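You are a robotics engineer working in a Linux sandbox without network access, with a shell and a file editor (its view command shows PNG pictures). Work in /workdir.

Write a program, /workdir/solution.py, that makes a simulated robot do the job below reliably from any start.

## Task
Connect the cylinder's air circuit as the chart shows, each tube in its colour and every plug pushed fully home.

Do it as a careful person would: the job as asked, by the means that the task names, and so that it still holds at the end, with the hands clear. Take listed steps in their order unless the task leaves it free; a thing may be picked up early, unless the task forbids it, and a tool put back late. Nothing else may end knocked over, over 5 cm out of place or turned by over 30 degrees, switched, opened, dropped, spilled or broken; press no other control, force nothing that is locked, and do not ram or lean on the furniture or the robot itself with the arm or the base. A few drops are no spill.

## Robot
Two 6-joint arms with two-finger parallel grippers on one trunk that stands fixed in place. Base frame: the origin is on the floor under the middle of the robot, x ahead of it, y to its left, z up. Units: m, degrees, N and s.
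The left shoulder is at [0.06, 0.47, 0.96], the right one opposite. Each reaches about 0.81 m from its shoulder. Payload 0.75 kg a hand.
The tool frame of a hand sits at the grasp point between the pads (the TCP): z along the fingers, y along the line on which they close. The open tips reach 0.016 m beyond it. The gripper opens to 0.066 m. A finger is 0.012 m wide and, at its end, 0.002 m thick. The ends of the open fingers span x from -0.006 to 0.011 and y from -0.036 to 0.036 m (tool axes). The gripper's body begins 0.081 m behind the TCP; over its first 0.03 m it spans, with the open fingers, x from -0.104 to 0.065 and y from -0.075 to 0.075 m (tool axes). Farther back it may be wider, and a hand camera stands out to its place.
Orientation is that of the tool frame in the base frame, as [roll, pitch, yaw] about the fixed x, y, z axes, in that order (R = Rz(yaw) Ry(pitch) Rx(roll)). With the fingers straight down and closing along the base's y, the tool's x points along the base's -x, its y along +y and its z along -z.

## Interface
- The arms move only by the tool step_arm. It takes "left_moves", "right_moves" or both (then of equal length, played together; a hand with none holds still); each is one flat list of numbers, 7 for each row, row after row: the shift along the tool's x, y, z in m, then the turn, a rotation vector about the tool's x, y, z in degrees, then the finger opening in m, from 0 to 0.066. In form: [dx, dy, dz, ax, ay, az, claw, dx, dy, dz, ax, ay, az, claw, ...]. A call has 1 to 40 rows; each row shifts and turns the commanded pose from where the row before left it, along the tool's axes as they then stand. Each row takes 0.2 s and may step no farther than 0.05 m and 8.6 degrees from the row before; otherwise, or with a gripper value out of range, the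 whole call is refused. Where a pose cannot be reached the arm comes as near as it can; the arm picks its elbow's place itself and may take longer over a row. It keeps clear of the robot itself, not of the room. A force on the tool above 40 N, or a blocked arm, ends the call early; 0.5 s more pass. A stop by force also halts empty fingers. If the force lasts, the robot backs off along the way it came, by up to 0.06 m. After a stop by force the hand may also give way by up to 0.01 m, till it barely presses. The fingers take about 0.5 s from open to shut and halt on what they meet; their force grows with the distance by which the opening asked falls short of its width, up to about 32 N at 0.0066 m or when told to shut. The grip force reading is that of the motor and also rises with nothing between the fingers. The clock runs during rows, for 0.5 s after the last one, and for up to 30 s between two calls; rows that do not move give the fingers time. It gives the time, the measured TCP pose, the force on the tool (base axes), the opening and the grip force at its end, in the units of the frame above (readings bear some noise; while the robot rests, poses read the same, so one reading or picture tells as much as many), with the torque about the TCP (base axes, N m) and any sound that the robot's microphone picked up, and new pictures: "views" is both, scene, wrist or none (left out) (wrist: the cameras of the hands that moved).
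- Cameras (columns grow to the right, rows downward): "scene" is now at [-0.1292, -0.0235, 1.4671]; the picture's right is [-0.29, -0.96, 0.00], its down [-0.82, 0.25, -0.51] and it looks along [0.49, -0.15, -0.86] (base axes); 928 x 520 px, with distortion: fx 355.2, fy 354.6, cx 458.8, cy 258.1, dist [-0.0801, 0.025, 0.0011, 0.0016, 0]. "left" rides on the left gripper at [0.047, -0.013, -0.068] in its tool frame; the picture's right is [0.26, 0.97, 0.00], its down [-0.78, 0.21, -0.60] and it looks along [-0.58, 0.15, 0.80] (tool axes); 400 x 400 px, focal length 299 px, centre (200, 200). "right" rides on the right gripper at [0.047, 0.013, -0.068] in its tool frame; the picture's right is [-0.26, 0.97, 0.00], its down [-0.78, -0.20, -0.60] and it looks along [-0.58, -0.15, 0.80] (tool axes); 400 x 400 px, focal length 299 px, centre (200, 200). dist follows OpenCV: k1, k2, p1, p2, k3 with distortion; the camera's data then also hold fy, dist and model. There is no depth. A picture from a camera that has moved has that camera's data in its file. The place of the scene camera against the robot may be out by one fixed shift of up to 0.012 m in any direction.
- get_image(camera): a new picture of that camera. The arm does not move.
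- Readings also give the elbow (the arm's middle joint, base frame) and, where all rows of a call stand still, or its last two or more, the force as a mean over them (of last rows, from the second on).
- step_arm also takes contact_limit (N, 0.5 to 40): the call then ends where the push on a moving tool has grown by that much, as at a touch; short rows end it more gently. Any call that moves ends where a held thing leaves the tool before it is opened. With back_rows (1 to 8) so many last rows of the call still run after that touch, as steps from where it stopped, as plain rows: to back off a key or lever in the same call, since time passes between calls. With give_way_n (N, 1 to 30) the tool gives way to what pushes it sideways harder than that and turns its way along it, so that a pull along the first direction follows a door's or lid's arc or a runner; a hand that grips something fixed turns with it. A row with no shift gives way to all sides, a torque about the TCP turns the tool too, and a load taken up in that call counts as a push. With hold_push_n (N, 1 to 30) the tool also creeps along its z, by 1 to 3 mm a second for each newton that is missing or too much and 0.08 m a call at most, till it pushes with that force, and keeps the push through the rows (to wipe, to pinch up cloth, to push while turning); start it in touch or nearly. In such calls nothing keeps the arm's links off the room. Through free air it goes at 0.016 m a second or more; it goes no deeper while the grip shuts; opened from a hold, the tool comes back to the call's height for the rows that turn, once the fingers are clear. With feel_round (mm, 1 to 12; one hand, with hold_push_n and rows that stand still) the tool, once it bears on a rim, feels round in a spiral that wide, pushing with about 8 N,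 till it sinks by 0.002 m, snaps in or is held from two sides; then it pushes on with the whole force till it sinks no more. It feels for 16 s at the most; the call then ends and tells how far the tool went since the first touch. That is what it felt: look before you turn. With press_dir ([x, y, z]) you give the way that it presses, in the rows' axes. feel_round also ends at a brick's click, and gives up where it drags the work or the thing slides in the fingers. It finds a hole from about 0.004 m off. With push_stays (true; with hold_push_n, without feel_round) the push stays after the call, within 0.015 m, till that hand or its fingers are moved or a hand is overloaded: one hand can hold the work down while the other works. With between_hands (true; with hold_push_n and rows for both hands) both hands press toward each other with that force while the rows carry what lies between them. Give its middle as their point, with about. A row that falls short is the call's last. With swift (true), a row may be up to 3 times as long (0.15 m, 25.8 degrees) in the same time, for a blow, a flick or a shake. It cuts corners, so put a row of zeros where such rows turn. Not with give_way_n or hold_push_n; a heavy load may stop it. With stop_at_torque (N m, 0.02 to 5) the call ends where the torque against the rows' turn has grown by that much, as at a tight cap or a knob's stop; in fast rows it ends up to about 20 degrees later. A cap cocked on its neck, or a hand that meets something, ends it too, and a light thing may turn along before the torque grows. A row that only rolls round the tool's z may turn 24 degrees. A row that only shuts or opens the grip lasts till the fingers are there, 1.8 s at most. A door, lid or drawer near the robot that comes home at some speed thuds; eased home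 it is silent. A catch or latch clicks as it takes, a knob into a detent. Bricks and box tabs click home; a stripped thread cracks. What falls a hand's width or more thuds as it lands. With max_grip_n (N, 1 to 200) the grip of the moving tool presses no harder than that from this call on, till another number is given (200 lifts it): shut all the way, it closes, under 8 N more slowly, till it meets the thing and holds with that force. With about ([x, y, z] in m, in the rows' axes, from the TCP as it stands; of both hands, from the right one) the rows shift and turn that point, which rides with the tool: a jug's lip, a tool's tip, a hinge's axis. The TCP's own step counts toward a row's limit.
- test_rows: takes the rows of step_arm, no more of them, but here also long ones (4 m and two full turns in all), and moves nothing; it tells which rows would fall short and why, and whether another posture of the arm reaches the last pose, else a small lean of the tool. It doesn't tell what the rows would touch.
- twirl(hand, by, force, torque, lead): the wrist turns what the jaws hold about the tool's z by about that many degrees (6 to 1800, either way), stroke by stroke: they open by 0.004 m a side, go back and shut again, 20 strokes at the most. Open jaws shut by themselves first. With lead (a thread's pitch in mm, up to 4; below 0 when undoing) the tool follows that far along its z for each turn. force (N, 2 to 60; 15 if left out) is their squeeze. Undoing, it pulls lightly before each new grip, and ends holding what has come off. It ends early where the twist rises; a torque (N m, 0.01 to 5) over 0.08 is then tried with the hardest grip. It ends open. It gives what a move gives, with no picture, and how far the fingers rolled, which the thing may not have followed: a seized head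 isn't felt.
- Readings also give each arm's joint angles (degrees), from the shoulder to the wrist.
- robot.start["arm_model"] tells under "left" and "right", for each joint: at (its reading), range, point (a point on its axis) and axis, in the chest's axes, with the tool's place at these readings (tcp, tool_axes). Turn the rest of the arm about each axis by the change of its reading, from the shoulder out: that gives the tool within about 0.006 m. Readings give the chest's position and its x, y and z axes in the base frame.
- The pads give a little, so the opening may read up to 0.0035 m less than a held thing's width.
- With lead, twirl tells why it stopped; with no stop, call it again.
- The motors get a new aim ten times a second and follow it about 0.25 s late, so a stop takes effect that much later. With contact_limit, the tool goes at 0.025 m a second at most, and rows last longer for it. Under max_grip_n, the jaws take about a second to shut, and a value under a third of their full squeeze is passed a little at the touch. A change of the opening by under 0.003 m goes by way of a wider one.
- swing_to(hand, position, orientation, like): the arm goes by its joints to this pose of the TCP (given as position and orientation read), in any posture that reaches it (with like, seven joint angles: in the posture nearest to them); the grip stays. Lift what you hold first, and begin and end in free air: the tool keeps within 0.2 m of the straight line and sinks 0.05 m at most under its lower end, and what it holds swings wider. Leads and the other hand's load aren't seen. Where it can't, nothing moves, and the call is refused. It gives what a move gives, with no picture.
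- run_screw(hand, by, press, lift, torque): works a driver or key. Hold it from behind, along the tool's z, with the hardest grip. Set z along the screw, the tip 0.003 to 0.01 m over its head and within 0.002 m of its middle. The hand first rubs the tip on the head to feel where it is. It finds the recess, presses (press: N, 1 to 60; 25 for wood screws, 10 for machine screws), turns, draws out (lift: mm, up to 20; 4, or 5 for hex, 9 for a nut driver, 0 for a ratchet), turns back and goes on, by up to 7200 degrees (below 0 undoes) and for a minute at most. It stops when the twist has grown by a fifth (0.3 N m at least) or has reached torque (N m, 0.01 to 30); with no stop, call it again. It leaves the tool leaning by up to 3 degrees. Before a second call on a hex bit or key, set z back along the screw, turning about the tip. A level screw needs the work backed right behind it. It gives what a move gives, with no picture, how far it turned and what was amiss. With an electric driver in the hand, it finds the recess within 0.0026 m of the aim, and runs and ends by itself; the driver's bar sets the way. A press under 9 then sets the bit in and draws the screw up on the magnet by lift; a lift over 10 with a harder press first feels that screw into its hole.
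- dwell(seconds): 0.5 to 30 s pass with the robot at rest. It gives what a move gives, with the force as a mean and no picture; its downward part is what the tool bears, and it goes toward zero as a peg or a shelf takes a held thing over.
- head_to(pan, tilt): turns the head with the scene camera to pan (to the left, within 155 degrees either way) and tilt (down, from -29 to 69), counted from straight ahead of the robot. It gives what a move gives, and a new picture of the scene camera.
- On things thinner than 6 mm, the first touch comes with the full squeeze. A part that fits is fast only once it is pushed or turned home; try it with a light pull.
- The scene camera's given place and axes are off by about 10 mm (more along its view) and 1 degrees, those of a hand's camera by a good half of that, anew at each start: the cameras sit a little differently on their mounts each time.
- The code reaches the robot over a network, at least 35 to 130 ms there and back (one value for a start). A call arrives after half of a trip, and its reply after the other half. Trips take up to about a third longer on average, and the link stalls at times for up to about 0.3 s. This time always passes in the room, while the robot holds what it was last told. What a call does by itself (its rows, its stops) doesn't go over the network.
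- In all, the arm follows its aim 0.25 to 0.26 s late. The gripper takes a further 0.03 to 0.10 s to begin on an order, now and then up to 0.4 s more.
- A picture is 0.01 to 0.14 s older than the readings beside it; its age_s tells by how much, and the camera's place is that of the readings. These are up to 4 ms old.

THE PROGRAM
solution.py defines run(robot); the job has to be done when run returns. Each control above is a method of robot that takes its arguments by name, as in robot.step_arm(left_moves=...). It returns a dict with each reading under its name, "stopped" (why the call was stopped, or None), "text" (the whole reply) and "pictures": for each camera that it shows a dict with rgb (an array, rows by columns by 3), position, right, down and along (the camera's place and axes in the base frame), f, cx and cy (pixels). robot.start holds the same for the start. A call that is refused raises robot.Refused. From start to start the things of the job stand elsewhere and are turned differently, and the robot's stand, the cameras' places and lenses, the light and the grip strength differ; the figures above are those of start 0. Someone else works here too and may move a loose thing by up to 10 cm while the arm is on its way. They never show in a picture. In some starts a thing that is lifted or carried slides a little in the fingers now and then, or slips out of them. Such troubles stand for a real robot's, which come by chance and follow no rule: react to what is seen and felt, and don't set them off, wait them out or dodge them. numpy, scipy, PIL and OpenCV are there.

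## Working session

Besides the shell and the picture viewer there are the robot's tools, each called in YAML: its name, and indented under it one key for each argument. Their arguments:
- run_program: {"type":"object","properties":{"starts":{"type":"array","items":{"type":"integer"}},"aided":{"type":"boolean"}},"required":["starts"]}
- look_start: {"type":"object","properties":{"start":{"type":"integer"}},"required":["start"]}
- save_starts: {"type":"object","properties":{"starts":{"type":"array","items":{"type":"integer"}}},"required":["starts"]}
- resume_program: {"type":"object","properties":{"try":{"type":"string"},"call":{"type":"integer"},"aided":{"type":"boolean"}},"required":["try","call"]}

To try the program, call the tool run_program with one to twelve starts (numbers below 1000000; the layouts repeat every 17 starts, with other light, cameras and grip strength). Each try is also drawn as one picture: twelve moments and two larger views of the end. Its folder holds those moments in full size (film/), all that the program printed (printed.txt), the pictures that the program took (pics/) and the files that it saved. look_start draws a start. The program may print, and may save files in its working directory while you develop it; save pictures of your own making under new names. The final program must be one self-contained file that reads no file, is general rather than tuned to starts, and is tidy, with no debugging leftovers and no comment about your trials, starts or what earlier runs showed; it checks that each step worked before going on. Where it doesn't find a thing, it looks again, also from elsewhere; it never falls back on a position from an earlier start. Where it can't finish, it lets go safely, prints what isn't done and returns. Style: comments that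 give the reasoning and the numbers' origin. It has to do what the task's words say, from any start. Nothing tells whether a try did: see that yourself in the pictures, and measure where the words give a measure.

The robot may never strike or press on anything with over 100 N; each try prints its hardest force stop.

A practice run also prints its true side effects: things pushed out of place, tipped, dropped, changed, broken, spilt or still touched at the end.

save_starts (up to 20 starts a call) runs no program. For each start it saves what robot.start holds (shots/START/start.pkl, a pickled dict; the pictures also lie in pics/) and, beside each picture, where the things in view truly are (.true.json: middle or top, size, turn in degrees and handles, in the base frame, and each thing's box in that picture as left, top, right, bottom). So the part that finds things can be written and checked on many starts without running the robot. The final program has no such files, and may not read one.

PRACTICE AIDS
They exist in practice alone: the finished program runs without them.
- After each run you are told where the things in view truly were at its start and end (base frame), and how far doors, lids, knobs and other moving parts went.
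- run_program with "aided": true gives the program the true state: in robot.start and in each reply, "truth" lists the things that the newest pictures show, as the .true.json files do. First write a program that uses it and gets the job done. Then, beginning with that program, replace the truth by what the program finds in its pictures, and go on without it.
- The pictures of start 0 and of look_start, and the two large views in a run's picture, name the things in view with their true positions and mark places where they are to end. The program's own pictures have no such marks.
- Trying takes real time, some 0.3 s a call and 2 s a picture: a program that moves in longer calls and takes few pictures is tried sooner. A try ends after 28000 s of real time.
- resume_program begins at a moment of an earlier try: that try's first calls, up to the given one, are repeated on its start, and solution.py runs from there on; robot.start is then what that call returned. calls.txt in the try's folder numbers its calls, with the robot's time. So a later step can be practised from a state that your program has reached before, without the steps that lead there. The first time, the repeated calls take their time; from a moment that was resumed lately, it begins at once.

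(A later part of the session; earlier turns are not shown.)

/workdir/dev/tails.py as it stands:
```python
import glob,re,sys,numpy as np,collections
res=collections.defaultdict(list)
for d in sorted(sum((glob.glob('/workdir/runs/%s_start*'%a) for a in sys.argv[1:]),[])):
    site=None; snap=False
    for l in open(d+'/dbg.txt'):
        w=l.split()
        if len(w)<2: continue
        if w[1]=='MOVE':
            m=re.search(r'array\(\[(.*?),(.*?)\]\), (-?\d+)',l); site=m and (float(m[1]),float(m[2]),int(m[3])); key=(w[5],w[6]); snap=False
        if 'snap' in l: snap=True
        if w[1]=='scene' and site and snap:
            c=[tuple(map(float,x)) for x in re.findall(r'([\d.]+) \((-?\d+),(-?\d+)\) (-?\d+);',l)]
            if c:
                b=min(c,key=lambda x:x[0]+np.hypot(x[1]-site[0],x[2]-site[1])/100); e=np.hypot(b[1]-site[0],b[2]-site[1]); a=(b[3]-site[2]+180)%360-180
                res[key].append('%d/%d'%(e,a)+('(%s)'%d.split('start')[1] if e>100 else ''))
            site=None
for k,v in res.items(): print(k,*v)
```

run_program:
  starts: [15,16,111,3,110,113,114,115,116,119]

```text
start 15: the program ran to its end; ended at 790 s after 454 calls; force stops 0; side effects: none; picture: runs/024_start15/film.png
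truly, at the start (base frame, m): blue air tube middle [0.339, 0.264, 0.743]; blue tube plug middle [0.28, 0.169, 0.746], turned -19.0 degrees; blue tube plug middle [0.329, 0.152, 0.746], turned -19.0 degrees; blue air tube middle [0.592, -0.423, 0.743]; blue tube plug middle [0.525, -0.333, 0.746], turned 23.0 degrees; blue tube plug middle [0.573, -0.313, 0.746], turned 23.0 degrees; yellow air tube middle [0.385, -0.431, 0.743]; yellow tube plug middle [0.328, -0.334, 0.746], turned 17.0 degrees; yellow tube plug middle [0.378, -0.319, 0.746], turned 17.0 degrees; red air tube middle [0.511, 0.304, 0.743]; red tube plug middle [0.49, 0.194, 0.746], turned 3.0 degrees; red tube plug middle [0.542, 0.196, 0.746], turned 3.0 degrees; red air tube middle [0.421, 0.3, 0.743]; red tube plug middle [0.387, 0.194, 0.746], turned -5.0 degrees; red tube plug middle [0.439, 0.189, 0.746], turned -5.0 degrees; circuit chart middle [0.694, 0.007, 0.873], turned -84.0 degrees
truly, at the end (base frame, m): blue air tube middle [0.433, 0.062, 0.804]; blue tube plug middle [0.431, 0.02, 0.799], turned 143.0 degrees; blue tube plug middle [0.346, 0.04, 0.799], turned -152.0 degrees; blue air tube middle [0.358, -0.112, 0.805]; blue tube plug middle [0.355, -0.188, 0.8], turned 58.0 degrees; blue tube plug middle [0.346, -0.01, 0.8], turned 57.0 degrees; yellow air tube middle [0.404, -0.105, 0.822]; yellow tube plug middle [0.381, -0.124, 0.8], turned 75.0 degrees; yellow tube plug middle [0.43, -0.022, 0.799], turned 69.0 degrees; red air tube middle [0.485, -0.113, 0.806]; red tube plug middle [0.521, -0.055, 0.799], turned 147.0 degrees; red tube plug middle [0.407, -0.166, 0.799], turned 132.0 degrees; red air tube middle [0.455, -0.189, 0.797]; red tube plug middle [0.407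, -0.212, 0.799], turned -100.0 degrees; red tube plug middle [0.521, -0.175, 0.799], turned 76.0 degrees

start 16: the program ran to its end; ended at 1086 s after 523 calls; force stops 0; side effects: none; picture: runs/024_start16/film.png
truly, at the start (base frame, m): blue air tube middle [0.339, 0.461, 0.743]; blue tube plug middle [0.299, 0.357, 0.746], turned -8.0 degrees; blue tube plug middle [0.35, 0.35, 0.746], turned -8.0 degrees; blue air tube middle [0.521, -0.221, 0.743]; blue tube plug middle [0.505, -0.109, 0.746], turned -5.0 degrees; blue tube plug middle [0.557, -0.114, 0.746], turned -5.0 degrees; yellow air tube middle [0.41, -0.214, 0.743]; yellow tube plug middle [0.353, -0.117, 0.746], turned 17.0 degrees; yellow tube plug middle [0.403, -0.102, 0.746], turned 17.0 degrees; red air tube middle [0.534, 0.514, 0.743]; red tube plug middle [0.487, 0.412, 0.746], turned -12.0 degrees; red tube plug middle [0.538, 0.402, 0.746], turned -12.0 degrees; red air tube middle [0.412, 0.514, 0.743]; red tube plug middle [0.39, 0.404, 0.746], turned 2.0 degrees; red tube plug middle [0.442, 0.406, 0.746], turned 2.0 degrees; circuit chart middle [0.71, 0.207, 0.873], turned -83.0 degrees
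truly, at the end (base frame, m): blue air tube middle [0.415, 0.269, 0.797]; blue tube plug middle [0.431, 0.22, 0.8], turned 176.0 degrees; blue tube plug middle [0.346, 0.24, 0.799], turned -119.0 degrees; blue air tube middle [0.388, 0.087, 0.844]; blue tube plug middle [0.355, 0.012, 0.799], turned 82.0 degrees; blue tube plug middle [0.346, 0.19, 0.799], turned 44.0 degrees; yellow air tube middle [0.401, 0.094, 0.818]; yellow tube plug middle [0.381, 0.076, 0.799], turned 88.0 degrees; yellow tube plug middle [0.431, 0.178, 0.799], turned 90.0 degrees; red air tube middle [0.482, 0.09, 0.809]; red tube plug middle [0.521, 0.145, 0.799], turned -171.0 degrees; red tube plug middle [0.407, 0.034, 0.799], turned 164.0 degrees; red air tube middle [0.483, -0.014, 0.807]; red tube plug middle [0.407, -0.012, 0.799], turned 40.0 degrees; red tube plug middle [0.521, 0.025, 0.799], turned 170.0 degrees

start 111: the program ran to its end; ended at 723 s after 417 calls; force stops 0; side effects: none; picture: runs/024_start111/film.png
truly, at the start (base frame, m): blue air tube middle [0.275, 0.32, 0.743]; blue tube plug middle [0.243, 0.213, 0.746], turned -3.0 degrees; blue tube plug middle [0.295, 0.21, 0.746], turned -3.0 degrees; blue air tube middle [0.544, -0.396, 0.743]; blue tube plug middle [0.515, -0.287, 0.746], turned 2.0 degrees; blue tube plug middle [0.567, -0.286, 0.746], turned 2.0 degrees; yellow air tube middle [0.4, -0.36, 0.743]; yellow tube plug middle [0.369, -0.253, 0.746], turned 2.0 degrees; yellow tube plug middle [0.421, -0.251, 0.746], turned 2.0 degrees; red air tube middle [0.601, 0.324, 0.743]; red tube plug middle [0.543, 0.228, 0.746], turned -18.0 degrees; red tube plug middle [0.592, 0.212, 0.746], turned -18.0 degrees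; red air tube middle [0.432, 0.355, 0.743]; red tube plug middle [0.417, 0.244, 0.746], turned 6.0 degrees; red tube plug middle [0.469, 0.249, 0.746], turned 6.0 degrees
truly, at the end (base frame, m): blue air tube middle [0.426, 0.121, 0.807]; blue tube plug middle [0.346, 0.09, 0.799], turned 83.0 degrees; blue tube plug middle [0.431, 0.07, 0.799], turned 165.0 degrees; blue air tube middle [0.378, -0.064, 0.828]; blue tube plug middle [0.355, -0.138, 0.799], turned 94.0 degrees; blue tube plug middle [0.346, 0.04, 0.799], turned 96.0 degrees; yellow air tube middle [0.454, -0.029, 0.813]; yellow tube plug middle [0.431, 0.028, 0.799], turned 152.0 degrees; yellow tube plug middle [0.381, -0.074, 0.8], turned 95.0 degrees; red air tube middle [0.496, -0.047, 0.818]; red tube plug middle [0.521, -0.005, 0.799], turned 155.0 degrees; red tube plug middle [0.407, -0.116, 0.799], turned 152.0 degrees; red air tube middle [0.456, -0.142, 0.797]; red tube plug middle [0.407, -0.162, 0.799], turned -97.0 degrees; red tube plug middle [0.521, -0.125, 0.799], turned 83.0 degrees

start 3: the program ran to its end; ended at 711 s after 401 calls; force stops 0; side effects: none; picture: runs/024_start3/film.png
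truly, at the start (base frame, m): blue air tube middle [0.389, 0.521, 0.744]; blue tube plug middle [0.353, 0.415, 0.746], turned -5.0 degrees; blue tube plug middle [0.405, 0.41, 0.746], turned -5.0 degrees; blue air tube middle [0.609, -0.223, 0.743]; blue tube plug middle [0.548, -0.128, 0.746], turned 20.0 degrees; blue tube plug middle [0.597, -0.111, 0.746], turned 20.0 degrees; yellow air tube middle [0.438, -0.229, 0.743]; yellow tube plug middle [0.362, -0.147, 0.746], turned 29.0 degrees; yellow tube plug middle [0.407, -0.121, 0.746], turned 29.0 degrees; red air tube middle [0.601, 0.501, 0.743]; red tube plug middle [0.551, 0.4, 0.746], turned -13.0 degrees; red tube plug middle [0.602, 0.388, 0.746], turned -13.0 degrees; red air tube middle [0.406, 0.452, 0.743]; red tube plug middle [0.373, 0.344, 0.746], turned -4.0 degrees; red tube plug middle [0.425, 0.341, 0.746], turned -4.0 degrees; circuit chart middle [0.758, 0.162, 0.873], turned -85.0 degrees
truly, at the end (base frame, m): blue air tube middle [0.484, 0.26, 0.803]; blue tube plug middle [0.481, 0.22, 0.799], turned 158.0 degrees; blue tube plug middle [0.396, 0.24, 0.799], turned -128.0 degrees; blue air tube middle [0.44, 0.076, 0.82]; blue tube plug middle [0.405, 0.012, 0.799], turned 70.0 degrees; blue tube plug middle [0.396, 0.19, 0.799], turned 37.0 degrees; yellow air tube middle [0.447, 0.151, 0.803]; yellow tube plug middle [0.431, 0.076, 0.799], turned -33.0 degrees; yellow tube plug middle [0.481, 0.178, 0.799], turned 156.0 degrees; red air tube middle [0.515, 0.083, 0.804]; red tube plug middle [0.571, 0.145, 0.799], turned 179.0 degrees; red tube plug middle [0.457, 0.034, 0.799], turned 173.0 degrees; red air tube middle [0.518, -0.001, 0.805]; red tube plug middle [0.571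, 0.025, 0.799], turned 161.0 degrees; red tube plug middle [0.457, -0.012, 0.799], turned 62.0 degrees

start 110: the program ran to its end; ended at 714 s after 412 calls; force stops 0; side effects: none; picture: runs/024_start110/film.png
truly, at the start (base frame, m): blue air tube middle [0.341, 0.418, 0.743]; blue tube plug middle [0.303, 0.312, 0.746], turned -6.0 degrees; blue tube plug middle [0.355, 0.307, 0.746], turned -6.0 degrees; blue air tube middle [0.458, -0.356, 0.743]; blue tube plug middle [0.474, -0.245, 0.746], turned -22.0 degrees; blue tube plug middle [0.522, -0.264, 0.746], turned -22.0 degrees; yellow air tube middle [0.376, -0.33, 0.743]; yellow tube plug middle [0.346, -0.222, 0.746], turned 2.0 degrees; yellow tube plug middle [0.398, -0.22, 0.746], turned 2.0 degrees; red air tube middle [0.615, 0.333, 0.743]; red tube plug middle [0.555, 0.242, 0.746], turned -24.0 degrees; red tube plug middle [0.603, 0.221, 0.746], turned -24.0 degrees; red air tube middle [0.476, 0.375, 0.743]; red tube plug middle [0.425, 0.275, 0.746], turned -14.0 degrees; red tube plug middle [0.475, 0.263, 0.746], turned -14.0 degrees
truly, at the end (base frame, m): blue air tube middle [0.407, 0.167, 0.797]; blue tube plug middle [0.431, 0.12, 0.799], turned 172.0 degrees; blue tube plug middle [0.346, 0.14, 0.799], turned -145.0 degrees; blue air tube middle [0.39, -0.024, 0.828]; blue tube plug middle [0.355, -0.088, 0.799], turned 94.0 degrees; blue tube plug middle [0.346, 0.09, 0.799], turned 42.0 degrees; yellow air tube middle [0.396, -0.008, 0.814]; yellow tube plug middle [0.431, 0.078, 0.799], turned 112.0 degrees; yellow tube plug middle [0.381, -0.023, 0.799], turned 71.0 degrees; red air tube middle [0.472, -0.006, 0.8]; red tube plug middle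 [0.521, 0.045, 0.799], turned 178.0 degrees; red tube plug middle [0.407, -0.066, 0.799], turned 155.0 degrees; red air tube middle [0.459, -0.098, 0.798]; red tube plug middle [0.407, -0.112, 0.799], turned -90.0 degrees; red tube plug middle [0.521, -0.075, 0.799], turned 57.0 degrees

start 113: the program ran to its end; ended at 823 s after 443 calls; force stops 0; side effects: none; picture: runs/024_start113/film.png
truly, at the start (base frame, m): blue air tube middle [0.279, 0.415, 0.743]; blue tube plug middle [0.317, 0.31, 0.746], turned 33.0 degrees; blue tube plug middle [0.361, 0.339, 0.746], turned 33.0 degrees; blue air tube middle [0.666, -0.287, 0.743]; blue tube plug middle [0.615, -0.187, 0.746], turned 14.0 degrees; blue tube plug middle [0.665, -0.175, 0.746], turned 14.0 degrees; yellow air tube middle [0.345, -0.307, 0.743]; yellow tube plug middle [0.345, -0.195, 0.746], turned -13.0 degrees; yellow tube plug middle [0.396, -0.207, 0.746], turned -13.0 degrees; red air tube middle [0.61, 0.424, 0.743]; red tube plug middle [0.567, 0.321, 0.746], turned -9.0 degrees; red tube plug middle [0.619, 0.312, 0.746], turned -9.0 degrees; red air tube middle [0.495, 0.434, 0.743]; red tube plug middle [0.458, 0.328, 0.746], turned -6.0 degrees; red tube plug middle [0.51, 0.323, 0.746], turned -6.0 degrees
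truly, at the end (base frame, m): blue air tube middle [0.474, 0.224, 0.806]; blue tube plug middle [0.396, 0.19, 0.799], turned 100.0 degrees; blue tube plug middle [0.481, 0.17, 0.8], turned 167.0 degrees; blue air tube middle [0.434, 0.025, 0.825]; blue tube plug middle [0.405, -0.038, 0.799], turned 63.0 degrees; blue tube plug middle [0.396, 0.14, 0.799], turned 39.0 degrees; yellow air tube middle [0.454, 0.044, 0.822]; yellow tube plug middle [0.431, 0.026, 0.799], turned 83.0 degrees; yellow tube plug middle [0.481, 0.128, 0.799], turned 76.0 degrees; red air tube middle [0.569, 0.026, 0.816]; red tube plug middle [0.571, 0.095, 0.799], turned 165.0 degrees; red tube plug middle [0.457, -0.016, 0.799], turned 175.0 degrees; red air tube middle [0.509, -0.039, 0.796]; red tube plug middle [0.457, -0.062, 0.799], turned -71.0 degrees; red tube plug middle [0.571, -0.025, 0.799], turned 66.0 degrees

start 114: the program ran to its end; ended at 861 s after 494 calls; force stops 0; side effects: none; picture: runs/024_start114/film.png
truly, at the start (base frame, m): blue air tube middle [0.266, 0.315, 0.743]; blue tube plug middle [0.292, 0.206, 0.746], turned 27.0 degrees; blue tube plug middle [0.338, 0.229, 0.746], turned 27.0 degrees; blue air tube middle [0.455, -0.367, 0.743]; blue tube plug middle [0.472, -0.256, 0.746], turned -22.0 degrees; blue tube plug middle [0.52, -0.276, 0.746], turned -22.0 degrees; yellow air tube middle [0.263, -0.383, 0.743]; yellow tube plug middle [0.271, -0.271, 0.746], turned -17.0 degrees; yellow tube plug middle [0.321, -0.286, 0.746], turned -17.0 degrees; red air tube middle [0.528, 0.34, 0.743]; red tube plug middle [0.488, 0.236, 0.746], turned -8.0 degrees; red tube plug middle [0.539, 0.229, 0.746], turned -8.0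 degrees; red air tube middle [0.42, 0.312, 0.743]; red tube plug middle [0.395, 0.203, 0.746], turned 0.0 degrees; red tube plug middle [0.447, 0.203, 0.746], turned 0.0 degrees; circuit chart middle [0.705, -0.016, 0.873], turned -84.0 degrees
truly, at the end (base frame, m): blue air tube middle [0.419, 0.126, 0.808]; blue tube plug middle [0.346, 0.091, 0.8], turned 83.0 degrees; blue tube plug middle [0.431, 0.07, 0.799], turned -179.0 degrees; blue air tube middle [0.356, -0.076, 0.81]; blue tube plug middle [0.346, 0.04, 0.799], turned 154.0 degrees; blue tube plug middle [0.355, -0.137, 0.799], turned 92.0 degrees; yellow air tube middle [0.45, -0.034, 0.821]; yellow tube plug middle [0.431, 0.029, 0.799], turned 62.0 degrees; yellow tube plug middle [0.381, -0.074, 0.799], turned 94.0 degrees; red air tube middle [0.482, -0.064, 0.804]; red tube plug middle [0.521, -0.005, 0.799], turned 167.0 degrees; red tube plug middle [0.407, -0.115, 0.8], turned 140.0 degrees; red air tube middle [0.464, -0.17, 0.79]; red tube plug middle [0.521, -0.125, 0.799], turned -85.0 degrees; red tube plug middle [0.407, -0.161, 0.799], turned 90.0 degrees

start 115: the program ran to its end; ended at 820 s after 463 calls; force stops 0; side effects: none; picture: runs/024_start115/film.png
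truly, at the start (base frame, m): blue air tube middle [0.397, 0.308, 0.743]; blue tube plug middle [0.377, 0.199, 0.746], turned 2.0 degrees; blue tube plug middle [0.428, 0.201, 0.746], turned 5.0 degrees; blue air tube middle [0.594, -0.437, 0.743]; blue tube plug middle [0.609, -0.326, 0.746], turned -21.0 degrees; blue tube plug middle [0.658, -0.345, 0.746], turned -21.0 degrees; yellow air tube middle [0.404, -0.419, 0.743]; yellow tube plug middle [0.413, -0.308, 0.746], turned -18.0 degrees; yellow tube plug middle [0.463, -0.324, 0.746], turned -18.0 degrees; red air tube middle [0.563, 0.292, 0.743]; red tube plug middle [0.602, 0.187, 0.746], turned 34.0 degrees; red tube plug middle [0.645, 0.216, 0.746], turned 34.0 degrees; red air tube middle [0.476, 0.253, 0.743]; red tube plug middle [0.485, 0.141, 0.746], turned 16.0 degrees; red tube plug middle [0.534, 0.157, 0.746], turned 19.0 degrees
truly, at the end (base frame, m): blue air tube middle [0.525, 0.065, 0.8]; blue tube plug middle [0.531, 0.02, 0.799], turned 170.0 degrees; blue tube plug middle [0.446, 0.04, 0.8], turned -149.0 degrees; blue air tube middle [0.46, -0.133, 0.811]; blue tube plug middle [0.446, -0.01, 0.799], turned 125.0 degrees; blue tube plug middle [0.455, -0.188, 0.8], turned 79.0 degrees; yellow air tube middle [0.529, -0.1, 0.84]; yellow tube plug middle [0.481, -0.124, 0.799], turned 85.0 degrees; yellow tube plug middle [0.531, -0.022, 0.799], turned 12.0 degrees; red air tube middle [0.611, -0.131, 0.806]; red tube plug middle [0.507, -0.166, 0.799], turned 166.0 degrees; red tube plug middle [0.621, -0.055, 0.799], turned -106.0 degrees; red air tube middle [0.567, -0.175, 0.797]; red tube plug middle [0.507, -0.212, 0.799], turned -103.0 degrees; red tube plug middle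 [0.621, -0.175, 0.799], turned 58.0 degrees

start 116: the program ran to its end; ended at 679 s after 386 calls; force stops 0; side effects: none; picture: runs/024_start116/film.png
truly, at the start (base frame, m): blue air tube middle [0.317, 0.313, 0.743]; blue tube plug middle [0.331, 0.202, 0.746], turned 21.0 degrees; blue tube plug middle [0.38, 0.221, 0.746], turned 21.0 degrees; blue air tube middle [0.596, -0.419, 0.743]; blue tube plug middle [0.517, -0.339, 0.746], turned 31.0 degrees; blue tube plug middle [0.561, -0.312, 0.746], turned 31.0 degrees; yellow air tube middle [0.353, -0.387, 0.743]; yellow tube plug middle [0.312, -0.283, 0.746], turned 8.0 degrees; yellow tube plug middle [0.363, -0.276, 0.746], turned 8.0 degrees; red air tube middle [0.57, 0.318, 0.743]; red tube plug middle [0.544, 0.209, 0.746], turned 0.0 degrees; red tube plug middle [0.596, 0.208, 0.746], turned 0.0 degrees; red air tube middle [0.492, 0.328, 0.743]; red tube plug middle [0.448, 0.225, 0.746], turned -10.0 degrees; red tube plug middle [0.499, 0.216, 0.746], turned -10.0 degrees; circuit chart middle [0.758, 0.07, 0.873], turned -96.0 degrees
truly, at the end (base frame, m): blue air tube middle [0.473, 0.121, 0.806]; blue tube plug middle [0.396, 0.091, 0.8], turned 87.0 degrees; blue tube plug middle [0.481, 0.071, 0.799], turned 164.0 degrees; blue air tube middle [0.433, -0.08, 0.831]; blue tube plug middle [0.405, -0.138, 0.799], turned 79.0 degrees; blue tube plug middle [0.396, 0.04, 0.799], turned 40.0 degrees; yellow air tube middle [0.468, -0.045, 0.836]; yellow tube plug middle [0.431, -0.073, 0.799], turned 95.0 degrees; yellow tube plug middle [0.481, 0.028, 0.799], turned 21.0 degrees; red air tube middle [0.53, -0.06, 0.804]; red tube plug middle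 [0.571, -0.005, 0.799], turned 161.0 degrees; red tube plug middle [0.457, -0.116, 0.799], turned 127.0 degrees; red air tube middle [0.509, -0.139, 0.796]; red tube plug middle [0.457, -0.162, 0.799], turned -94.0 degrees; red tube plug middle [0.571, -0.125, 0.799], turned 73.0 degrees

start 119: the program ran to its end; ended at 756 s after 412 calls; force stops 0; side effects: none; picture: runs/024_start119/film.png
truly, at the start (base frame, m): blue air tube middle [0.377, 0.332, 0.743]; blue tube plug middle [0.369, 0.221, 0.746], turned 9.0 degrees; blue tube plug middle [0.421, 0.229, 0.746], turned 9.0 degrees; blue air tube middle [0.67, -0.38, 0.743]; blue tube plug middle [0.611, -0.284, 0.746], turned 18.0 degrees; blue tube plug middle [0.661, -0.268, 0.746], turned 18.0 degrees; yellow air tube middle [0.446, -0.365, 0.743]; yellow tube plug middle [0.44, -0.253, 0.746], turned -10.0 degrees; yellow tube plug middle [0.491, -0.262, 0.746], turned -10.0 degrees; red air tube middle [0.687, 0.344, 0.743]; red tube plug middle [0.65, 0.238, 0.746], turned -6.0 degrees; red tube plug middle [0.701, 0.232, 0.746], turned -6.0 degrees; red air tube middle [0.535, 0.359, 0.743]; red tube plug middle [0.503, 0.252, 0.746], turned -4.0 degrees; red tube plug middle [0.555, 0.249, 0.746], turned -4.0 degrees
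truly, at the end (base frame, m): blue air tube middle [0.518, 0.116, 0.797]; blue tube plug middle [0.531, 0.07, 0.799], turned 144.0 degrees; blue tube plug middle [0.446, 0.09, 0.799], turned -136.0 degrees; blue air tube middle [0.487, -0.077, 0.837]; blue tube plug middle [0.455, -0.138, 0.799], turned 58.0 degrees; blue tube plug middle [0.446, 0.04, 0.799], turned 25.0 degrees; yellow air tube middle [0.521, -0.059, 0.835]; yellow tube plug middle [0.481, -0.074, 0.799], turned 72.0 degrees; yellow tube plug middle [0.531, 0.028, 0.799], turned 36.0 degrees; red air tube middle [0.596, -0.073, 0.821]; red tube plug middle [0.621, -0.005, 0.799], turned 157.0 degrees; red tube plug middle [0.507, -0.116, 0.8], turned 118.0 degrees; red air tube middle [0.562, -0.159, 0.798]; red tube plug middle [0.507, -0.162, 0.799], turned -101.0 degrees; red tube plug middle [0.621, -0.125, 0.799], turned 51.0 degrees
```

```bash
cd /workdir && ls runs | tail -12 && for r in runs/024_*; do echo "== $r"; cat $r/printed.txt | head -5; grep -c MOVE $r/dbg.txt; grep -E '!!|missed|RECHECK|pop|out of reach|thud' $r/dbg.txt | cut -c1-220; done
```

```text
023_start16
023_start3
024_start110
024_start111
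024_start113
024_start114
024_start115
024_start116
024_start119
024_start15
024_start16
024_start3
== runs/024_start110
10
341    left hand out of reach, approached as far as the arm can: row 13 (row 13: the arm can't take that pose from this posture; short by 0.013 m and 2.0 degrees)
== runs/024_start111
10
117    right hand out of reach, approached as far as the arm can: row 8 (row 8: the arm can't take that pose from this posture; short by 0.005 m and 1.0 degrees)
187    left hand out of reach, approached as far as the arm can: row 6 (row 6: the arm can't take that pose from this posture; short by 0.016 m and 3.0 degrees)
286    right hand out of reach, approached as far as the arm can: row 7 (row 7: the arm can't take that pose from this posture; short by 0.018 m and 2.0 degrees)
287    right hand out of reach, approached as far as the arm can: row 2 (row 2: the arm can't take that pose from this posture; short by 0.027 m and 2.0 degrees)
== runs/024_start113
15
239    left hand out of reach, approached as far as the arm can: row 7 (row 7: the arm can't take that pose from this posture; short by 0.024 m and 3.0 degrees)
240    left hand out of reach, approached as far as the arm can: row 2 (row 2: the arm can't take that pose from this posture; short by 0.023 m and 3.0 degrees)
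== runs/024_start114
11
 66   missed, gap 0.0
216    left hand out of reach, approached as far as the arm can: row 6 (row 6: the arm can't take that pose from this posture; short by 0.005 m and 1.0 degrees)
== runs/024_start115
11
174    right hand out of reach, approached as far as the arm can: row 15 (row 15: the arm can't take that pose from this posture; short by 0.012 m and 1.0 degrees)
175    right hand out of reach, approached as far as the arm can: row 1 (row 1: the arm can't take that pose from this posture; short by 0.01 m and 1.0 degrees)
176    right hand out of reach, approached as far as the arm can: row 1 (row 1: the arm can't take that pose from this posture; short by 0.004 m and 1.0 degrees)
== runs/024_start116
10
122    right hand out of reach, approached as far as the arm can: row 14 (row 14: joint 6 at its end (1 is at the shoulder); short by 0.018 m and 3.0 degrees)
159    left hand out of reach, approached as far as the arm can: row 7 (row 7: the arm can't take that pose from this posture; short by 0.013 m and 2.0 degrees)
== runs/024_start119
10
247    right hand out of reach, approached as far as the arm can: row 7 (row 7: the arm can't take that pose from this posture; short by 0.02 m and 3.0 degrees)
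409    right hand out of reach, approached as far as the arm can: row 5 (row 5: the arm can't take that pose from this posture; short by 0.012 m and 1.0 degrees)
== runs/024_start15
11
199    left hand out of reach, approached as far as the arm can: row 9 (row 9: the arm can't take that pose from this posture; short by 0.015 m and 3.0 degrees)
352    left hand out of reach, approached as far as the arm can: row 7 (row 7: the arm can't take that pose from this posture; short by 0.008 m and 1.0 degrees)
353    left hand out of reach, approached as far as the arm can: row 2 (row 2: the arm can't take that pose from this posture; short by 0.017 m and 1.0 degrees)
== runs/024_start16
26
 70    left hand out of reach, approached as far as the arm can: row 9 (row 9: joint 4 at its end (1 is at the shoulder); short by 0.01 m and 2.0 degrees)
304    left hand out of reach, approached as far as the arm can: row 6 (row 6: the arm can't take that pose from this posture; short by 0.021 m and 3.0 degrees)
305    left hand out of reach, approached as far as the arm can: row 2 (row 2: the arm can't take that pose from this posture; short by 0.017 m and 1.0 degrees)
419    left hand out of reach, approached as far as the arm can: row 11 (row 11: the arm can't take that pose from this posture; short by 0.009 m and 2.0 degrees)
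== runs/024_start3
10
135    left hand out of reach, approached as far as the arm can: row 7 (row 7: the arm can't take that pose from this posture; short by 0.016 m and 3.0 degrees)
136    left hand out of reach, approached as far as the arm can: row 2 (row 2: the arm can't take that pose from this posture; short by 0.015 m and 2.0 degrees)
166    left hand out of reach, approached as far as the arm can: row 10 (row 10: the arm can't take that pose from this posture; short by 0.016 m and 3.0 degrees)
167    left hand out of reach, approached as far as the arm can: row 2 (row 2: the arm can't take that pose from this posture; short by 0.016 m and 2.0 degrees)
```

```bash
cd /workdir && python3 dev/ins.py runs/024_* 2>&1 | tail -40; cat dev/ins.py | head -20
```

```text
/workdir/dev/ins.py:24: RuntimeWarning: Mean of empty slice.
  f=np.array([r['felt']-r['touch']*[1,1,0] for r in rows if r['snap'] and r['felt'] is not None and r['h']==h]); print(h,len(f),'felt-touch mean',f.mean(0),'sd',f.std(0))
numpy/_core/_methods.py:144: RuntimeWarning: invalid value encountered in scalar divide
  ret = ret.dtype.type(ret / rcount)
numpy/_core/_methods.py:222: RuntimeWarning: Degrees of freedom <= 0 for slice
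  ret = _var(a, axis=axis, dtype=dtype, out=out, ddof=ddof,
numpy/_core/_methods.py:180: RuntimeWarning: invalid value encountered in divide
  arrmean = um.true_divide(arrmean, div, out=arrmean,
numpy/_core/_methods.py:214: RuntimeWarning: invalid value encountered in scalar divide
  ret = ret.dtype.type(ret / rcount)
/workdir/dev/ins.py:25: RuntimeWarning: Mean of empty slice.
  t=np.array([r['touch'] for r in rows if r['snap'] and r['h']==h]); print('  touch',t.mean(0),t.std(0))
0 attempts 0 snapped; direct 0 0
left 0 felt-touch mean nan sd nan
  touch nan nan
right 0 felt-touch mean nan sd nan
  touch nan nan
forces (array([], dtype=float64), array([], dtype=int64))
import sys,glob,pickle,numpy as np
from scipy.spatial.transform import Rotation as R
rows=[]
for d in sorted(sum((glob.glob('/workdir/runs/%s_start*'%a) for a in sys.argv[1:] if a[0]!='-'),[])):
    L={n:(name,kw,r) for n,name,kw,r in pickle.load(open(d+'/log.pkl','rb'))}
    cur=None; ports=[]; sl=0
    for l in open(d+'/dbg.txt'):
        w=l.replace('[',' ').replace(']',' ').split()
        if len(w)<2: continue
        if w[1]=='held': sl=float(w[w.index('slant')+1]); ahead=float(w[w.index('ahead')+1]); deep=float(w[w.index('deep')+1])
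        if w[1]=='port': ports.append((w[2],float(w[3]),[float(x) for x in w[4:7]])); cur=None
        if w[1] in('MOVE','RECHECK'): cur=None
        if w[1]=='touch':
            name,kw,r=L[int(w[0])]; h='left' if 'left_moves' in kw else 'right'
            z=R.from_euler('xyz',r[h+'_orientation'],degrees=True).as_matrix()[:,2]; a=z[:2]/np.linalg.norm(z[:2]); M=np.array([a,[-a[1],a[0]]])
            cur=dict(run=d.split('/')[-1],n=int(w[0]),h=h,port=ports[-1][0],m=[p[1] for p in ports[-3:]],corr=[M@p[2][:2] for p in ports[-3:]],sl=sl,ahead=ahead,deep=deep,q=r[h+'_joint angles'],touch=np.r_[M@[float(w[2]),float(w[3])],float(w[4])],felt=None,snap=False,M=M,F=0,t=r['t']); rows.append(cur)
        if cur and w[1]=='felt': cur['felt']=np.r_[cur['M']@[float(w[2]),float(w[3])],float(w[4])]; cur['dt']=L[int(w[0])][2]['t']-cur['t']; cur['say']=(L[int(w[0])][2]['stopped'] or '')
        if cur and w[1]=='bear': cur['F']=float(w[2])
        if cur and w[1]=='heard:' and 'snap' in l: cur['snap']=True
if __name__=='__main__':
```

```bash
cd /workdir && python3 dev/ins.py 024 2>&1 | tail -40; python3 dev/tails.py 024 | tail -20
```

```text
110 attempts 100 snapped; direct 2 2
left 42 felt-touch mean [ 2.3  0.5 -9.4] sd [1.8 1.  1.8]
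  touch [ 1.1 -0.  -1.3] [0.8 0.7 1.2]
right 56 felt-touch mean [ 0.4 -0.2 -9.3] sd [2.4 1.4 1.8]
  touch [ 1.2 -0.1 -1.3] [1.  0.8 1.6]
forces (array([ 0.,  9., 12., 15., 18.]), array([ 6,  6, 80,  6,  2]))
start110 313 l A [0.57, 0.46, 0.45] sl67 a4 d-3 q5 -53 [2.1 0.6 1.5] [ 5.5  1.6 -7.7] 11s 
start111 93 r R [0.41, 0.45, 0.3] sl58 a4 d6 q5 -21 [ 1.4 -1.  -0.2] [ -5.3 -10.6 -12.3] 11s 
start113 85 r R [0.62, 0.61, 0.56] sl59 a4 d6 q5 -11 [ 0.6  2.6 -0.5] [  6.6   7.  -11.8] 8s 
start114 345 l P1 [0.53, 0.59, 0.62] sl56 a2 d4 q5 -20 [ 2.4 -0.9  1.7] [ 11.1   6.9 -12.6] 16s 
start114 361 l P1 [0.58, 0.58, 0.56] sl51 a2 d4 q5 -13 [ 2.5 -0.2  2.3] [  4.3   9.9 -12.4] 13s 
start114 377 l P1 [0.64, 0.62, 0.63] sl49 a1 d4 q5 -11 [2.5 0.6 0.6] [  5.6  11.1 -13.5] 11s 
start119 118 r M2 [0.59, 0.29, 0.3] sl53 a1 d7 q5 -14 [ 0.3  0.1 -3.8] [  1.9   0.6 -10.6] 15s 
start15 87 r R [0.68, 0.17, 0.03] sl61 a4 d4 q5 -37 [ 0.5 -0.1 -3.3] [  3.8  -3.9 -15. ] 4s 
start15 108 r R [0.35, 0.2, 0.0] sl70 a2 d6 q5 -49 [ 0.9 -0.2 -0.3] [ -3.4 -16.6 -10.1] 11s 
start16 359 r P2 [0.63, 0.59, 0.55] sl64 a2 d5 q5 9 [ 2.4  0.9 -1. ] [  6.8   4.3 -13. ] 6s 
('right', 'R') 55/-70 76/-80 296/-60(113) 137/-90(115) 65/-70 31/-70 89/-70
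('left', 'C') 31/0 101/50(111) 233/-119(113) 42/0 48/0 47/0 69/0 40/0 112/-30(3)
('right', 'M14') 26/-9 57/-20 48/10 3/-9 16/-9 16/-9 64/-30 45/-10 47/10
('left', 'P1') 38/10 176/60(111) 126/40(113) 95/20 46/0 40/10 35/0 32/0 28/0 25/9
('right', 'M1') 13/-10 17/-10 6/-10 46/-20 95/-30 29/-19 21/-20 19/1 21/-10 14/-10
('right', 'M2') 86/-70
('right', 'M4') 27/-70
('left', 'R') 207/0(16) 227/-50(3)
('left', 'P2') 46/70
```

```bash
cd /workdir && grep -E 'MOVE|grasp|near|down|put down|scene ' runs/024_start16/dbg.txt | cut -c1-230 | head -120
```

```text
 33 bench [0.383 0.071 0.791] scene error [-6.1 -2.9 -0. ] [array([-1.9, -0.2,  1.3]), array([ 1.9,  0.2, -1.6])]
 34 scene red 0.0 (62,332) -90; 0.0 (11,332) -90; 0.0 (111,342) -100; 0.0 (162,330) -100; 4.3 (2,505) -149; 4.8 (151,519) 59;
 34 MOVE red plug in left R 3.5 ('left', 55, False, 0, 0, 0, 0.026, 0.003) [ 62.3 332.9 -44.7] (array([ -97.5, -250.3]), -140)
 36   near 1.29 0.48 [-12.4   6.6  -7. ] yaw -90->-92 pitch -2
 36   grasp ('left', 55, False, 0, 0, 0, 0.026, 0.003)
 38   near 1.30 0.47 [-1.2 -3.9 -0.5] yaw -92->-91 pitch -0
 40   down [-2.   0.1  1.4] [-7.   1.2  9.5]
 75 scene red 7.6 (23,-113) 140; 7.9 (-53,-106) -19; 4.4 (76,-136) -140; 4.7 (216,-50) -170;
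 75 MOVE red lay down right M2 13.6 ('right', 90, False, 0, 0, 0, 0.026, 0.003) [  76.8 -136.5  -28.7] None
 77   near 0.73 0.21 [17.6  5.9 -1.3] yaw -140->20 pitch 4
 81 scene red 7.6 (23,-113) 140; 7.8 (-54,-105) -19; 14.4 (76,-136) -140; 4.6 (213,-50) -170;
 81 MOVE red lay down right M2 18.8 ('right', 90, False, 0, 0, -0.019, 0.014, 0.002) [  23.6 -113.2  -28.7] None
 87 scene red 17.6 (23,-113) 140; 7.9 (-54,-105) -19; 14.2 (76,-136) -140; 4.7 (213,-50) -170;
 87 MOVE red lay down right M2 23.4 ('right', 90, False, 0, 0, 0, 0.026, 0.003) [  76.8 -136.5  -28.7] None
 89   near 0.73 0.22 [21.7  8.8 -3.9] yaw -140->24 pitch 7
 93 scene red 17.8 (23,-113) 140; 7.9 (-53,-106) -19; 24.3 (76,-136) -140; 4.8 (216,-50) -170;
 93 MOVE red lay down right M2 29.6 ('right', 75, True, 0, 24, -0.019, 0.014, -0.003) [ -53.9 -106.   -28.7] None
 95   near 0.74 0.18 [-26.9   6.1 -75.2] yaw -20->174 pitch 51
 95   near 0.68 0.30 [ 3.5 -5.  11.9] yaw -20->174 pitch 37
 95   grasp None
 99 scene red 17.5 (23,-113) 140; 7.7 (-53,-106) -19; 4.9 (213,-50) -170;
 99 MOVE red lay down right M2 28.7 ('right', 90, False, 0, 0, -0.019, 0.014, 0.002) [  23.6 -113.2  -28.7] None
101   near 0.71 0.19 [ 38.4 -31.   -0.4] yaw 140->-159 pitch -10
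105 scene red 7.9 (-54,-105) -19; 24.5 (77,-136) -140; 4.8 (213,-50) -170;
105 MOVE red lay down right M2 29.6 ('right', 75, True, 0, 24, -0.019, 0.014, -0.003) [ -54.  -105.8  -28.7] None
107   near 0.69 0.13 [-29.2   6.1 -51. ] yaw -20->168 pitch 15
107   near 0.67 0.23 [ 42.2  -8.1 -25.3] yaw -20->-5 pitch -15
107   near 0.65 0.26 [-15.4  -0.4  -2.8] yaw -20->176 pitch 39
107   grasp None
111 scene red 7.8 (-53,-106) -19; 4.7 (213,-50) -170; 10.6 (118,-85) 50;
111 MOVE red plug in right M2 17.6 ('right', 55, False, -28, -8, 0, 0.026, 0.003) [118.2 -85.2 -12.7] None
113   near 0.67 0.21 [ 21.   -4.1 -21.1] yaw 50->-139 pitch 7
113   near 0.66 0.18 [  5.1  -9.6 -37.4] yaw 50->-137 pitch 34
117 scene red 7.5 (-53,-106) -19; 24.2 (76,-136) -140; 4.6 (213,-50) -170; 9.7 (106,-120) 20;
117 MOVE red plug in right M2 9.7 ('right', 55, False, 0, 0, 0, 0.026, 0.003) [ 106.  -120.   -28.7] None
119   near 0.67 0.21 [ -7.  -12.   -5.3] yaw 20->20 pitch -5
123 scene red 7.9 (-53,-106) -19; 24.4 (76,-136) -140; 4.7 (213,-50) -170;
123 MOVE red lay down right M2 29.6 ('right', 75, True, 0, 24, -0.019, 0.014, -0.003) [ -53.9 -106.   -28.7] None
125   near 0.77 0.18 [-30.8   6.2 -58.4] yaw -20->171 pitch 50
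125   near 0.67 0.13 [ 44.   -7.8 -22.8] yaw -20->-6 pitch -34
125   near 0.65 0.25 [ 28.2  -4.7 -38.1] yaw -20->-5 pitch -40
129 scene red 18.0 (-54,-105) -19; 24.5 (77,-136) -140; 4.7 (213,-50) -170;
129 MOVE red lay down right M2 33.7 ('right', 90, False, 0, 0, 0, 0.026, 0.003) [  77.3 -136.1  -28.7] None
131   near 0.72 0.26 [  7.9   3.8 -20. ] yaw -140->-151 pitch 57
131   grasp ('right', 90, False, 0, 0, 0, 0.026, 0.003)
135 scene red 17.6 (-53,-106) -19; 24.2 (76,-136) -150; 4.6 (213,-50) -170;
135 MOVE red lay down right M2 34.4 ('right', 105, False, 0, 0, 0, 0.026, 0.003) [  76.8 -136.5  -28.7] None
137   near 0.73 0.05 [ 33.5  18.6 -29.7] yaw -151->33 pitch -36
137   near 0.67 0.16 [-12.8   6.6 -12.4] yaw -151->-167 pitch 40
141 scene red 17.6 (-54,-105) -19; 4.5 (213,-50) -170; 20.1 (106,-119) 20;
141 MOVE red plug in right M2 20.1 ('right', 55, False, 0, 0, 0, 0.026, 0.003) [ 106.6 -119.6  -28.7] None
143   near 0.67 0.23 [ -8.1 -12.8  -3.1] yaw 20->19 pitch 7
147 scene red 17.8 (-53,-106) -19; 4.7 (216,-50) -170; 20.3 (118,-85) 50;
147 MOVE red plug in right M2 27.3 ('right', 55, False, -28, -8, 0, 0.026, 0.003) [118.2 -85.2 -12.7] None
149   near 0.68 0.25 [31.   7.7  2.5] yaw 50->-150 pitch 53
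149   near 0.65 0.23 [ -1.8 -15.5 -25.8] yaw 50->-135 pitch 33
153 scene red 17.7 (-53,-106) -19; 4.8 (213,-50) -170;
153 MOVE red lay down right M2 39.4 ('right', 75, True, 0, 24, -0.019, 0.014, -0.003) [ -53.9 -106.   -28.7] None
155   near 0.75 0.22 [-28.    3.9 -27.6] yaw -20->177 pitch 51
155   near 0.68 0.21 [19.8 -6.1  7.2] yaw -20->-3 pitch -17
159 scene red 4.6 (213,-50) -170;
161 scene red 44.0 (250,-114) -59; 44.0 (302,-142) -19; 44.8 (206,-81) 20;
163 scene red
168 scene red 0.0 (-108,-91) 170; 5.0 (254,12) 50; 5.0 (42,-120) -19; 5.0 (14,-104) 140; 0.0 (58,-140) -40;
168 MOVE red plug in left M2 3.4 ('left', 64, False, 0, 8, 0, 0.026, 0.003) [  58.  -140.8  -28.7] None
173   near 0.72 0.24 [-20.3   7.2  -4. ] yaw -40->153 pitch 9
177 scene red 4.8 (213,-50) -170;
179 scene red 32.0 (249,-117) -59; 32.0 (299,-148) -30;
181 scene red
186 scene red 5.0 (253,13) 50; 5.0 (14,-103) 140; 0.0 (-106,-92) 170; 10.0 (62,-141) -40; 5.0 (44,-121) -19; 5.0 (-53,-91) 10;
186 MOVE red lay down right M2 9.9 ('right', 90, False, 10, 0, 0, 0.026, 0.003) [-106.5  -92.   -28.7] None
191   near 1.24 0.55 [-2.3 -4.7 -4.9] yaw 170->171 pitch -23
191   grasp ('right', 90, False, 10, 0, 0, 0.026, 0.003)
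193   near 1.23 0.52 [1.9 0.3 0.7] yaw 171->172 pitch -25
200   down [-0.1  0.2  1.3] [-2.4 -3.   2.1]
203   put down [  44.2 -314.1] -110
212 scene red 0.0 (38,-315) -80; 0.1 (126,-180) 10; 6.3 (120,-121) -109; 2.1 (244,-44) 10;
212 MOVE red plug in right M2 0.0 ('right', 55, False, 0, 0, 0, 0.026, 0.003) [  38.1 -315.8  -44.7] None
214   near 1.24 0.53 [2.2 0.4 0.5] yaw -80->-87 pitch -0
214   grasp ('right', 55, False, 0, 0, 0, 0.026, 0.003)
216   near 1.31 0.55 [0.4 0.8 2.6] yaw -87->-86 pitch 6
221   down [ 0.3 -0.4  1.5] [-2.1 -3.2  5.1]
244 scene red 0.0 (111,342) -100; 0.0 (162,330) -100; 6.6 (78,-92) 180; 2.2 (244,-44) 10; 9.8 (105,-89) 140; 5.0 (151,519) 59;
244 MOVE red plug in left C 1.0 ('left', 55, False, 0, 0, 0, 0.026, 0.003) [111.5 342.5 -44.7] (array([ 86.2, 374.3]), 100)
246   near 1.25 0.49 [-15.3   4.7  -8.2] yaw -100->-105 pitch -0
246   grasp ('left', 55, False, 0, 0, 0, 0.026, 0.003)
248   near 1.32 0.46 [-0.7 -3.4  0.3] yaw -105->-104 pitch -1
252   down [-0.5  0.1  1. ] [-4.  -0.7  1.5]
278 scene red 0.0 (124,388) 100; 6.5 (78,-92) 180; 2.1 (244,-44) 10; 3.7 (136,246) -90; 4.2 (140,321) 80; 4.2 (217,81) -149;
278 MOVE red plug in left M4 0.0 ('left', 55, False, 0, 0, 0, 0.026, 0.003) [124.8 388.9 -44.7] None
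280   near 1.30 0.50 [2.4 2.7 5.1] yaw 100->102 pitch 5
280   grasp ('left', 55, False, 0, 0, 0, 0.026, 0.003)
282   near 1.33 0.49 [-0.6 -2.7 -0.3] yaw 102->102 pitch 7
285   down [1.1 0.2 1.1] [ 3.5 -0.6  7.5]
309 scene yellow 0.0 (-28,-193) 100; 0.0 (20,-178) 100; 4.7 (16,-359) 170;
309 MOVE yellow plug in right M14 0.2 ('right', 55, False, 0, 0, 0, 0.026, 0.003) [ -28.8 -193.9  -44.7] (array([ -53.8, -305.3]), -100)
311   near 1.14 0.50 [-3.1  2.1  1.4] yaw 100->107 pitch 1
311   grasp ('right', 55, False, 0, 0, 0, 0.026, 0.003)
313   near 1.23 0.54 [1.6 1.1 0.4] yaw 107->106 pitch 3
316   down [1.5 1.1 1.2] [-0.7 -3.9  8.9]
342 scene yellow 0.0 (-8,-319) -90; 9.3 (-19,-111) 59; 9.3 (81,4) -10; 4.6 (1,-215) 80; 5.4 (-28,-150) 119;
342 MOVE yellow plug in right P2 0.0 ('right', 55, False, 0, 0, 0, 0.026, 0.003) [  -8.7 -319.2  -44.7] None
344   near 1.19 0.50 [3.2 3.5 4.6] yaw -90->-98 pitch 4
344   grasp ('right', 55, False, 0, 0, 0, 0.026, 0.003)
346   near 1.18 0.50 [ 0.2  1.  -0.3] yaw -98->-98 pitch 3
348   down [-0.1 -0.1 -0.1] [-3.2 -4.3  3.3]
389 scene blue 0.0 (-80,286) -100; 0.0 (-28,278) -100; 0.0 (120,-186) 90; 0.0 (176,-192) 80; 3.0 (-47,464) 59; 3.8 (-69,430) 90;
389 MOVE blue plug in left P1 0.0 ('left', 55, False, 0, 0, 0, 0.026, 0.003) [-80.1 286.4 -44.7] (array([ -3.8, 449.3]), 100)
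391   near 1.24 0.45 [-13.8   6.6  -6.2] yaw -100->-102 pitch -1
391   grasp ('left', 55, False, 0, 0, 0, 0.026, 0.003)
393   near 1.27 0.47 [-1.5 -4.5  1.6] yaw -102->-103 pitch -0
395   down [-2.7 -0.8  1. ] [-2.   0.8  3.2]
423 scene blue 0.0 (23,458) 100; 8.6 (135,179) 29; 9.0 (137,212) -19; 4.4 (41,255) -90;
423 MOVE blue plug in left A 0.0 ('left', 55, False, 0, 0, 0, 0.026, 0.003) [ 23.8 458.4 -44.7] None
425   near 1.22 0.46 [ 4.3 -2.   4.5] yaw 100->100 pitch 3
425   grasp ('left', 55, False, 0, 0, 0, 0.026, 0.003)
427   near 1.27 0.48 [-0.3 -2.7 -0. ] yaw 100->100 pitch 4
434   down [ 0.2 -0.3  0.2] [-2.   0.   2.5]
456 scene blue 0.0 (120,-186) 90; 0.0 (176,-192) 80; 8.0 (109,162) -130; 8.7 (32,188) 10; 8.8 (132,185) 40; 4.9 (109,-376) 180;
456 MOVE blue plug in right M1 0.0 ('right', 55, False, 0, 0, 0, 0.026, 0.003) [ 120.1 -186.1  -44.7] (array([  80. , -355.3]), -70)
```

```bash
cd /workdir && ls runs/024_start16/d0[4-9]* runs/024_start16/d1[6-9]* | head -60; sed -n 1,200p runs/024_start16/dbg.txt | awk '$1>=40 && $1<=76' | cut -c1-200
```

```text
runs/024_start16/d048_portR.jpg
runs/024_start16/d050_portR.jpg
runs/024_start16/d052_portR.jpg
runs/024_start16/d054_portR.jpg
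runs/024_start16/d056_portR.jpg
runs/024_start16/d075_scene_red.jpg
runs/024_start16/d077_near.jpg
runs/024_start16/d077_notfound.jpg
runs/024_start16/d081_scene_red.jpg
runs/024_start16/d083_notfound.jpg
runs/024_start16/d087_scene_red.jpg
runs/024_start16/d089_near.jpg
runs/024_start16/d089_notfound.jpg
runs/024_start16/d093_scene_red.jpg
runs/024_start16/d095_near.jpg
runs/024_start16/d099_scene_red.jpg
runs/024_start16/d161_scene_red.jpg
runs/024_start16/d163_scene_red.jpg
runs/024_start16/d168_scene_red.jpg
runs/024_start16/d173_near.jpg
runs/024_start16/d173_notfound.jpg
runs/024_start16/d177_scene_red.jpg
runs/024_start16/d179_scene_red.jpg
runs/024_start16/d181_scene_red.jpg
runs/024_start16/d186_scene_red.jpg
runs/024_start16/d191_near.jpg
runs/024_start16/d193_near.jpg
 40   down [-2.   0.1  1.4] [-7.   1.2  9.5]
 43   held 0.55 gap 0.0116 ahead 4.6 deep 6.2 y 0.2 slant 56 side -0
 48   held 0.46 gap 0.0116 ahead 4.8 deep 6.1 y -0.1 slant 58 side -1
 48   port R 0.29 [-17.3 -10.   -4.4] tip [ 6.7 47.9 21.7] tilt [-2.   1.6]
 50   held 0.46 gap 0.0116 ahead 4.8 deep 6.0 y -0.1 slant 59 side -1
 50   port R 0.35 [ 0.1 -1.1 -0.8] tip [ 0.1 25.7  7.5] tilt [-0.5  0.1]
 52   held 0.47 gap 0.0116 ahead 4.6 deep 6.1 y 0.0 slant 56 side -1
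 52   port R 0.55 [-1.9  1.4  3.4] tip [-33.6  22.   24.4] tilt [ 1.5 -2.9]
 54   held 0.42 gap 0.0116 ahead 4.9 deep 6.0 y -0.0 slant 59 side -1
 54   port R 0.50 [1.1 0.8 0.3] tip [-28.5  10.2   4.2] tilt [-2.9  2.1]
 56   held 0.45 gap 0.0116 ahead 4.6 deep 5.8 y 0.0 slant 55 side -1
 56   port R 0.53 [-0.2 -0.2 -0.4] tip [-0.7 -2.4  4.2] tilt [ 2.2 -2.3]
 61   settled [-1.4 -0.1  2.1]
 62   touch [ 0.8 -1.4 -0.9] [-3.   2.1  1.8]
 63   felt [-0.2 -2.2 -9.6] [10.3 -4.7  6.5] 
 64   bear 9 0 [-0.1  1.9 -0.4] [-6.3 -0.9 11. ]
 65   bear 12 0 [-0.1  2.3 -0.6] [-4.5 -0.5 18. ]
 66    heard: snap
 66   bear 12 9 [ 2.6  2.5 -4.7] [-0.6 -0.7 13.7]
 70    left hand out of reach, approached as far as the arm can: row 9 (row 9: joint 4 at its end (1 is at the shoulder); short by 0.01 m and 2.0 degrees)
 75 chart 0.44 [240. 116. -51.] 8 M14 0.00 M1 0.29 M4 0.00 M2 0.00 C 0.00 R* 0.84 P2 0.01 P1 0.35 B 0.51 A 0.50
 75 scene red 7.6 (23,-113) 140; 7.9 (-53,-106) -19; 4.4 (76,-136) -140; 4.7 (216,-50) -170;
 75 MOVE red lay down right M2 13.6 ('right', 90, False, 0, 0, 0, 0.026, 0.003) [  76.8 -136.5  -28.7] None
```

```bash
cd /workdir && python3 - <<'E'
import cv2,numpy as np
a=cv2.imread('runs/024_start16/d075_scene_red.jpg'); print(a.shape)
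a=cv2.resize(a[130:400,230:680],None,fx=2.6,fy=2.6,interpolation=cv2.INTER_CUBIC)
b=cv2.imread('runs/024_start16/d168_scene_red.jpg'); b=cv2.resize(b,(702,702))
cv2.imwrite('/tmp/m.png',np.hstack([a,b]))
E
```

```text
(520, 928, 3)
```

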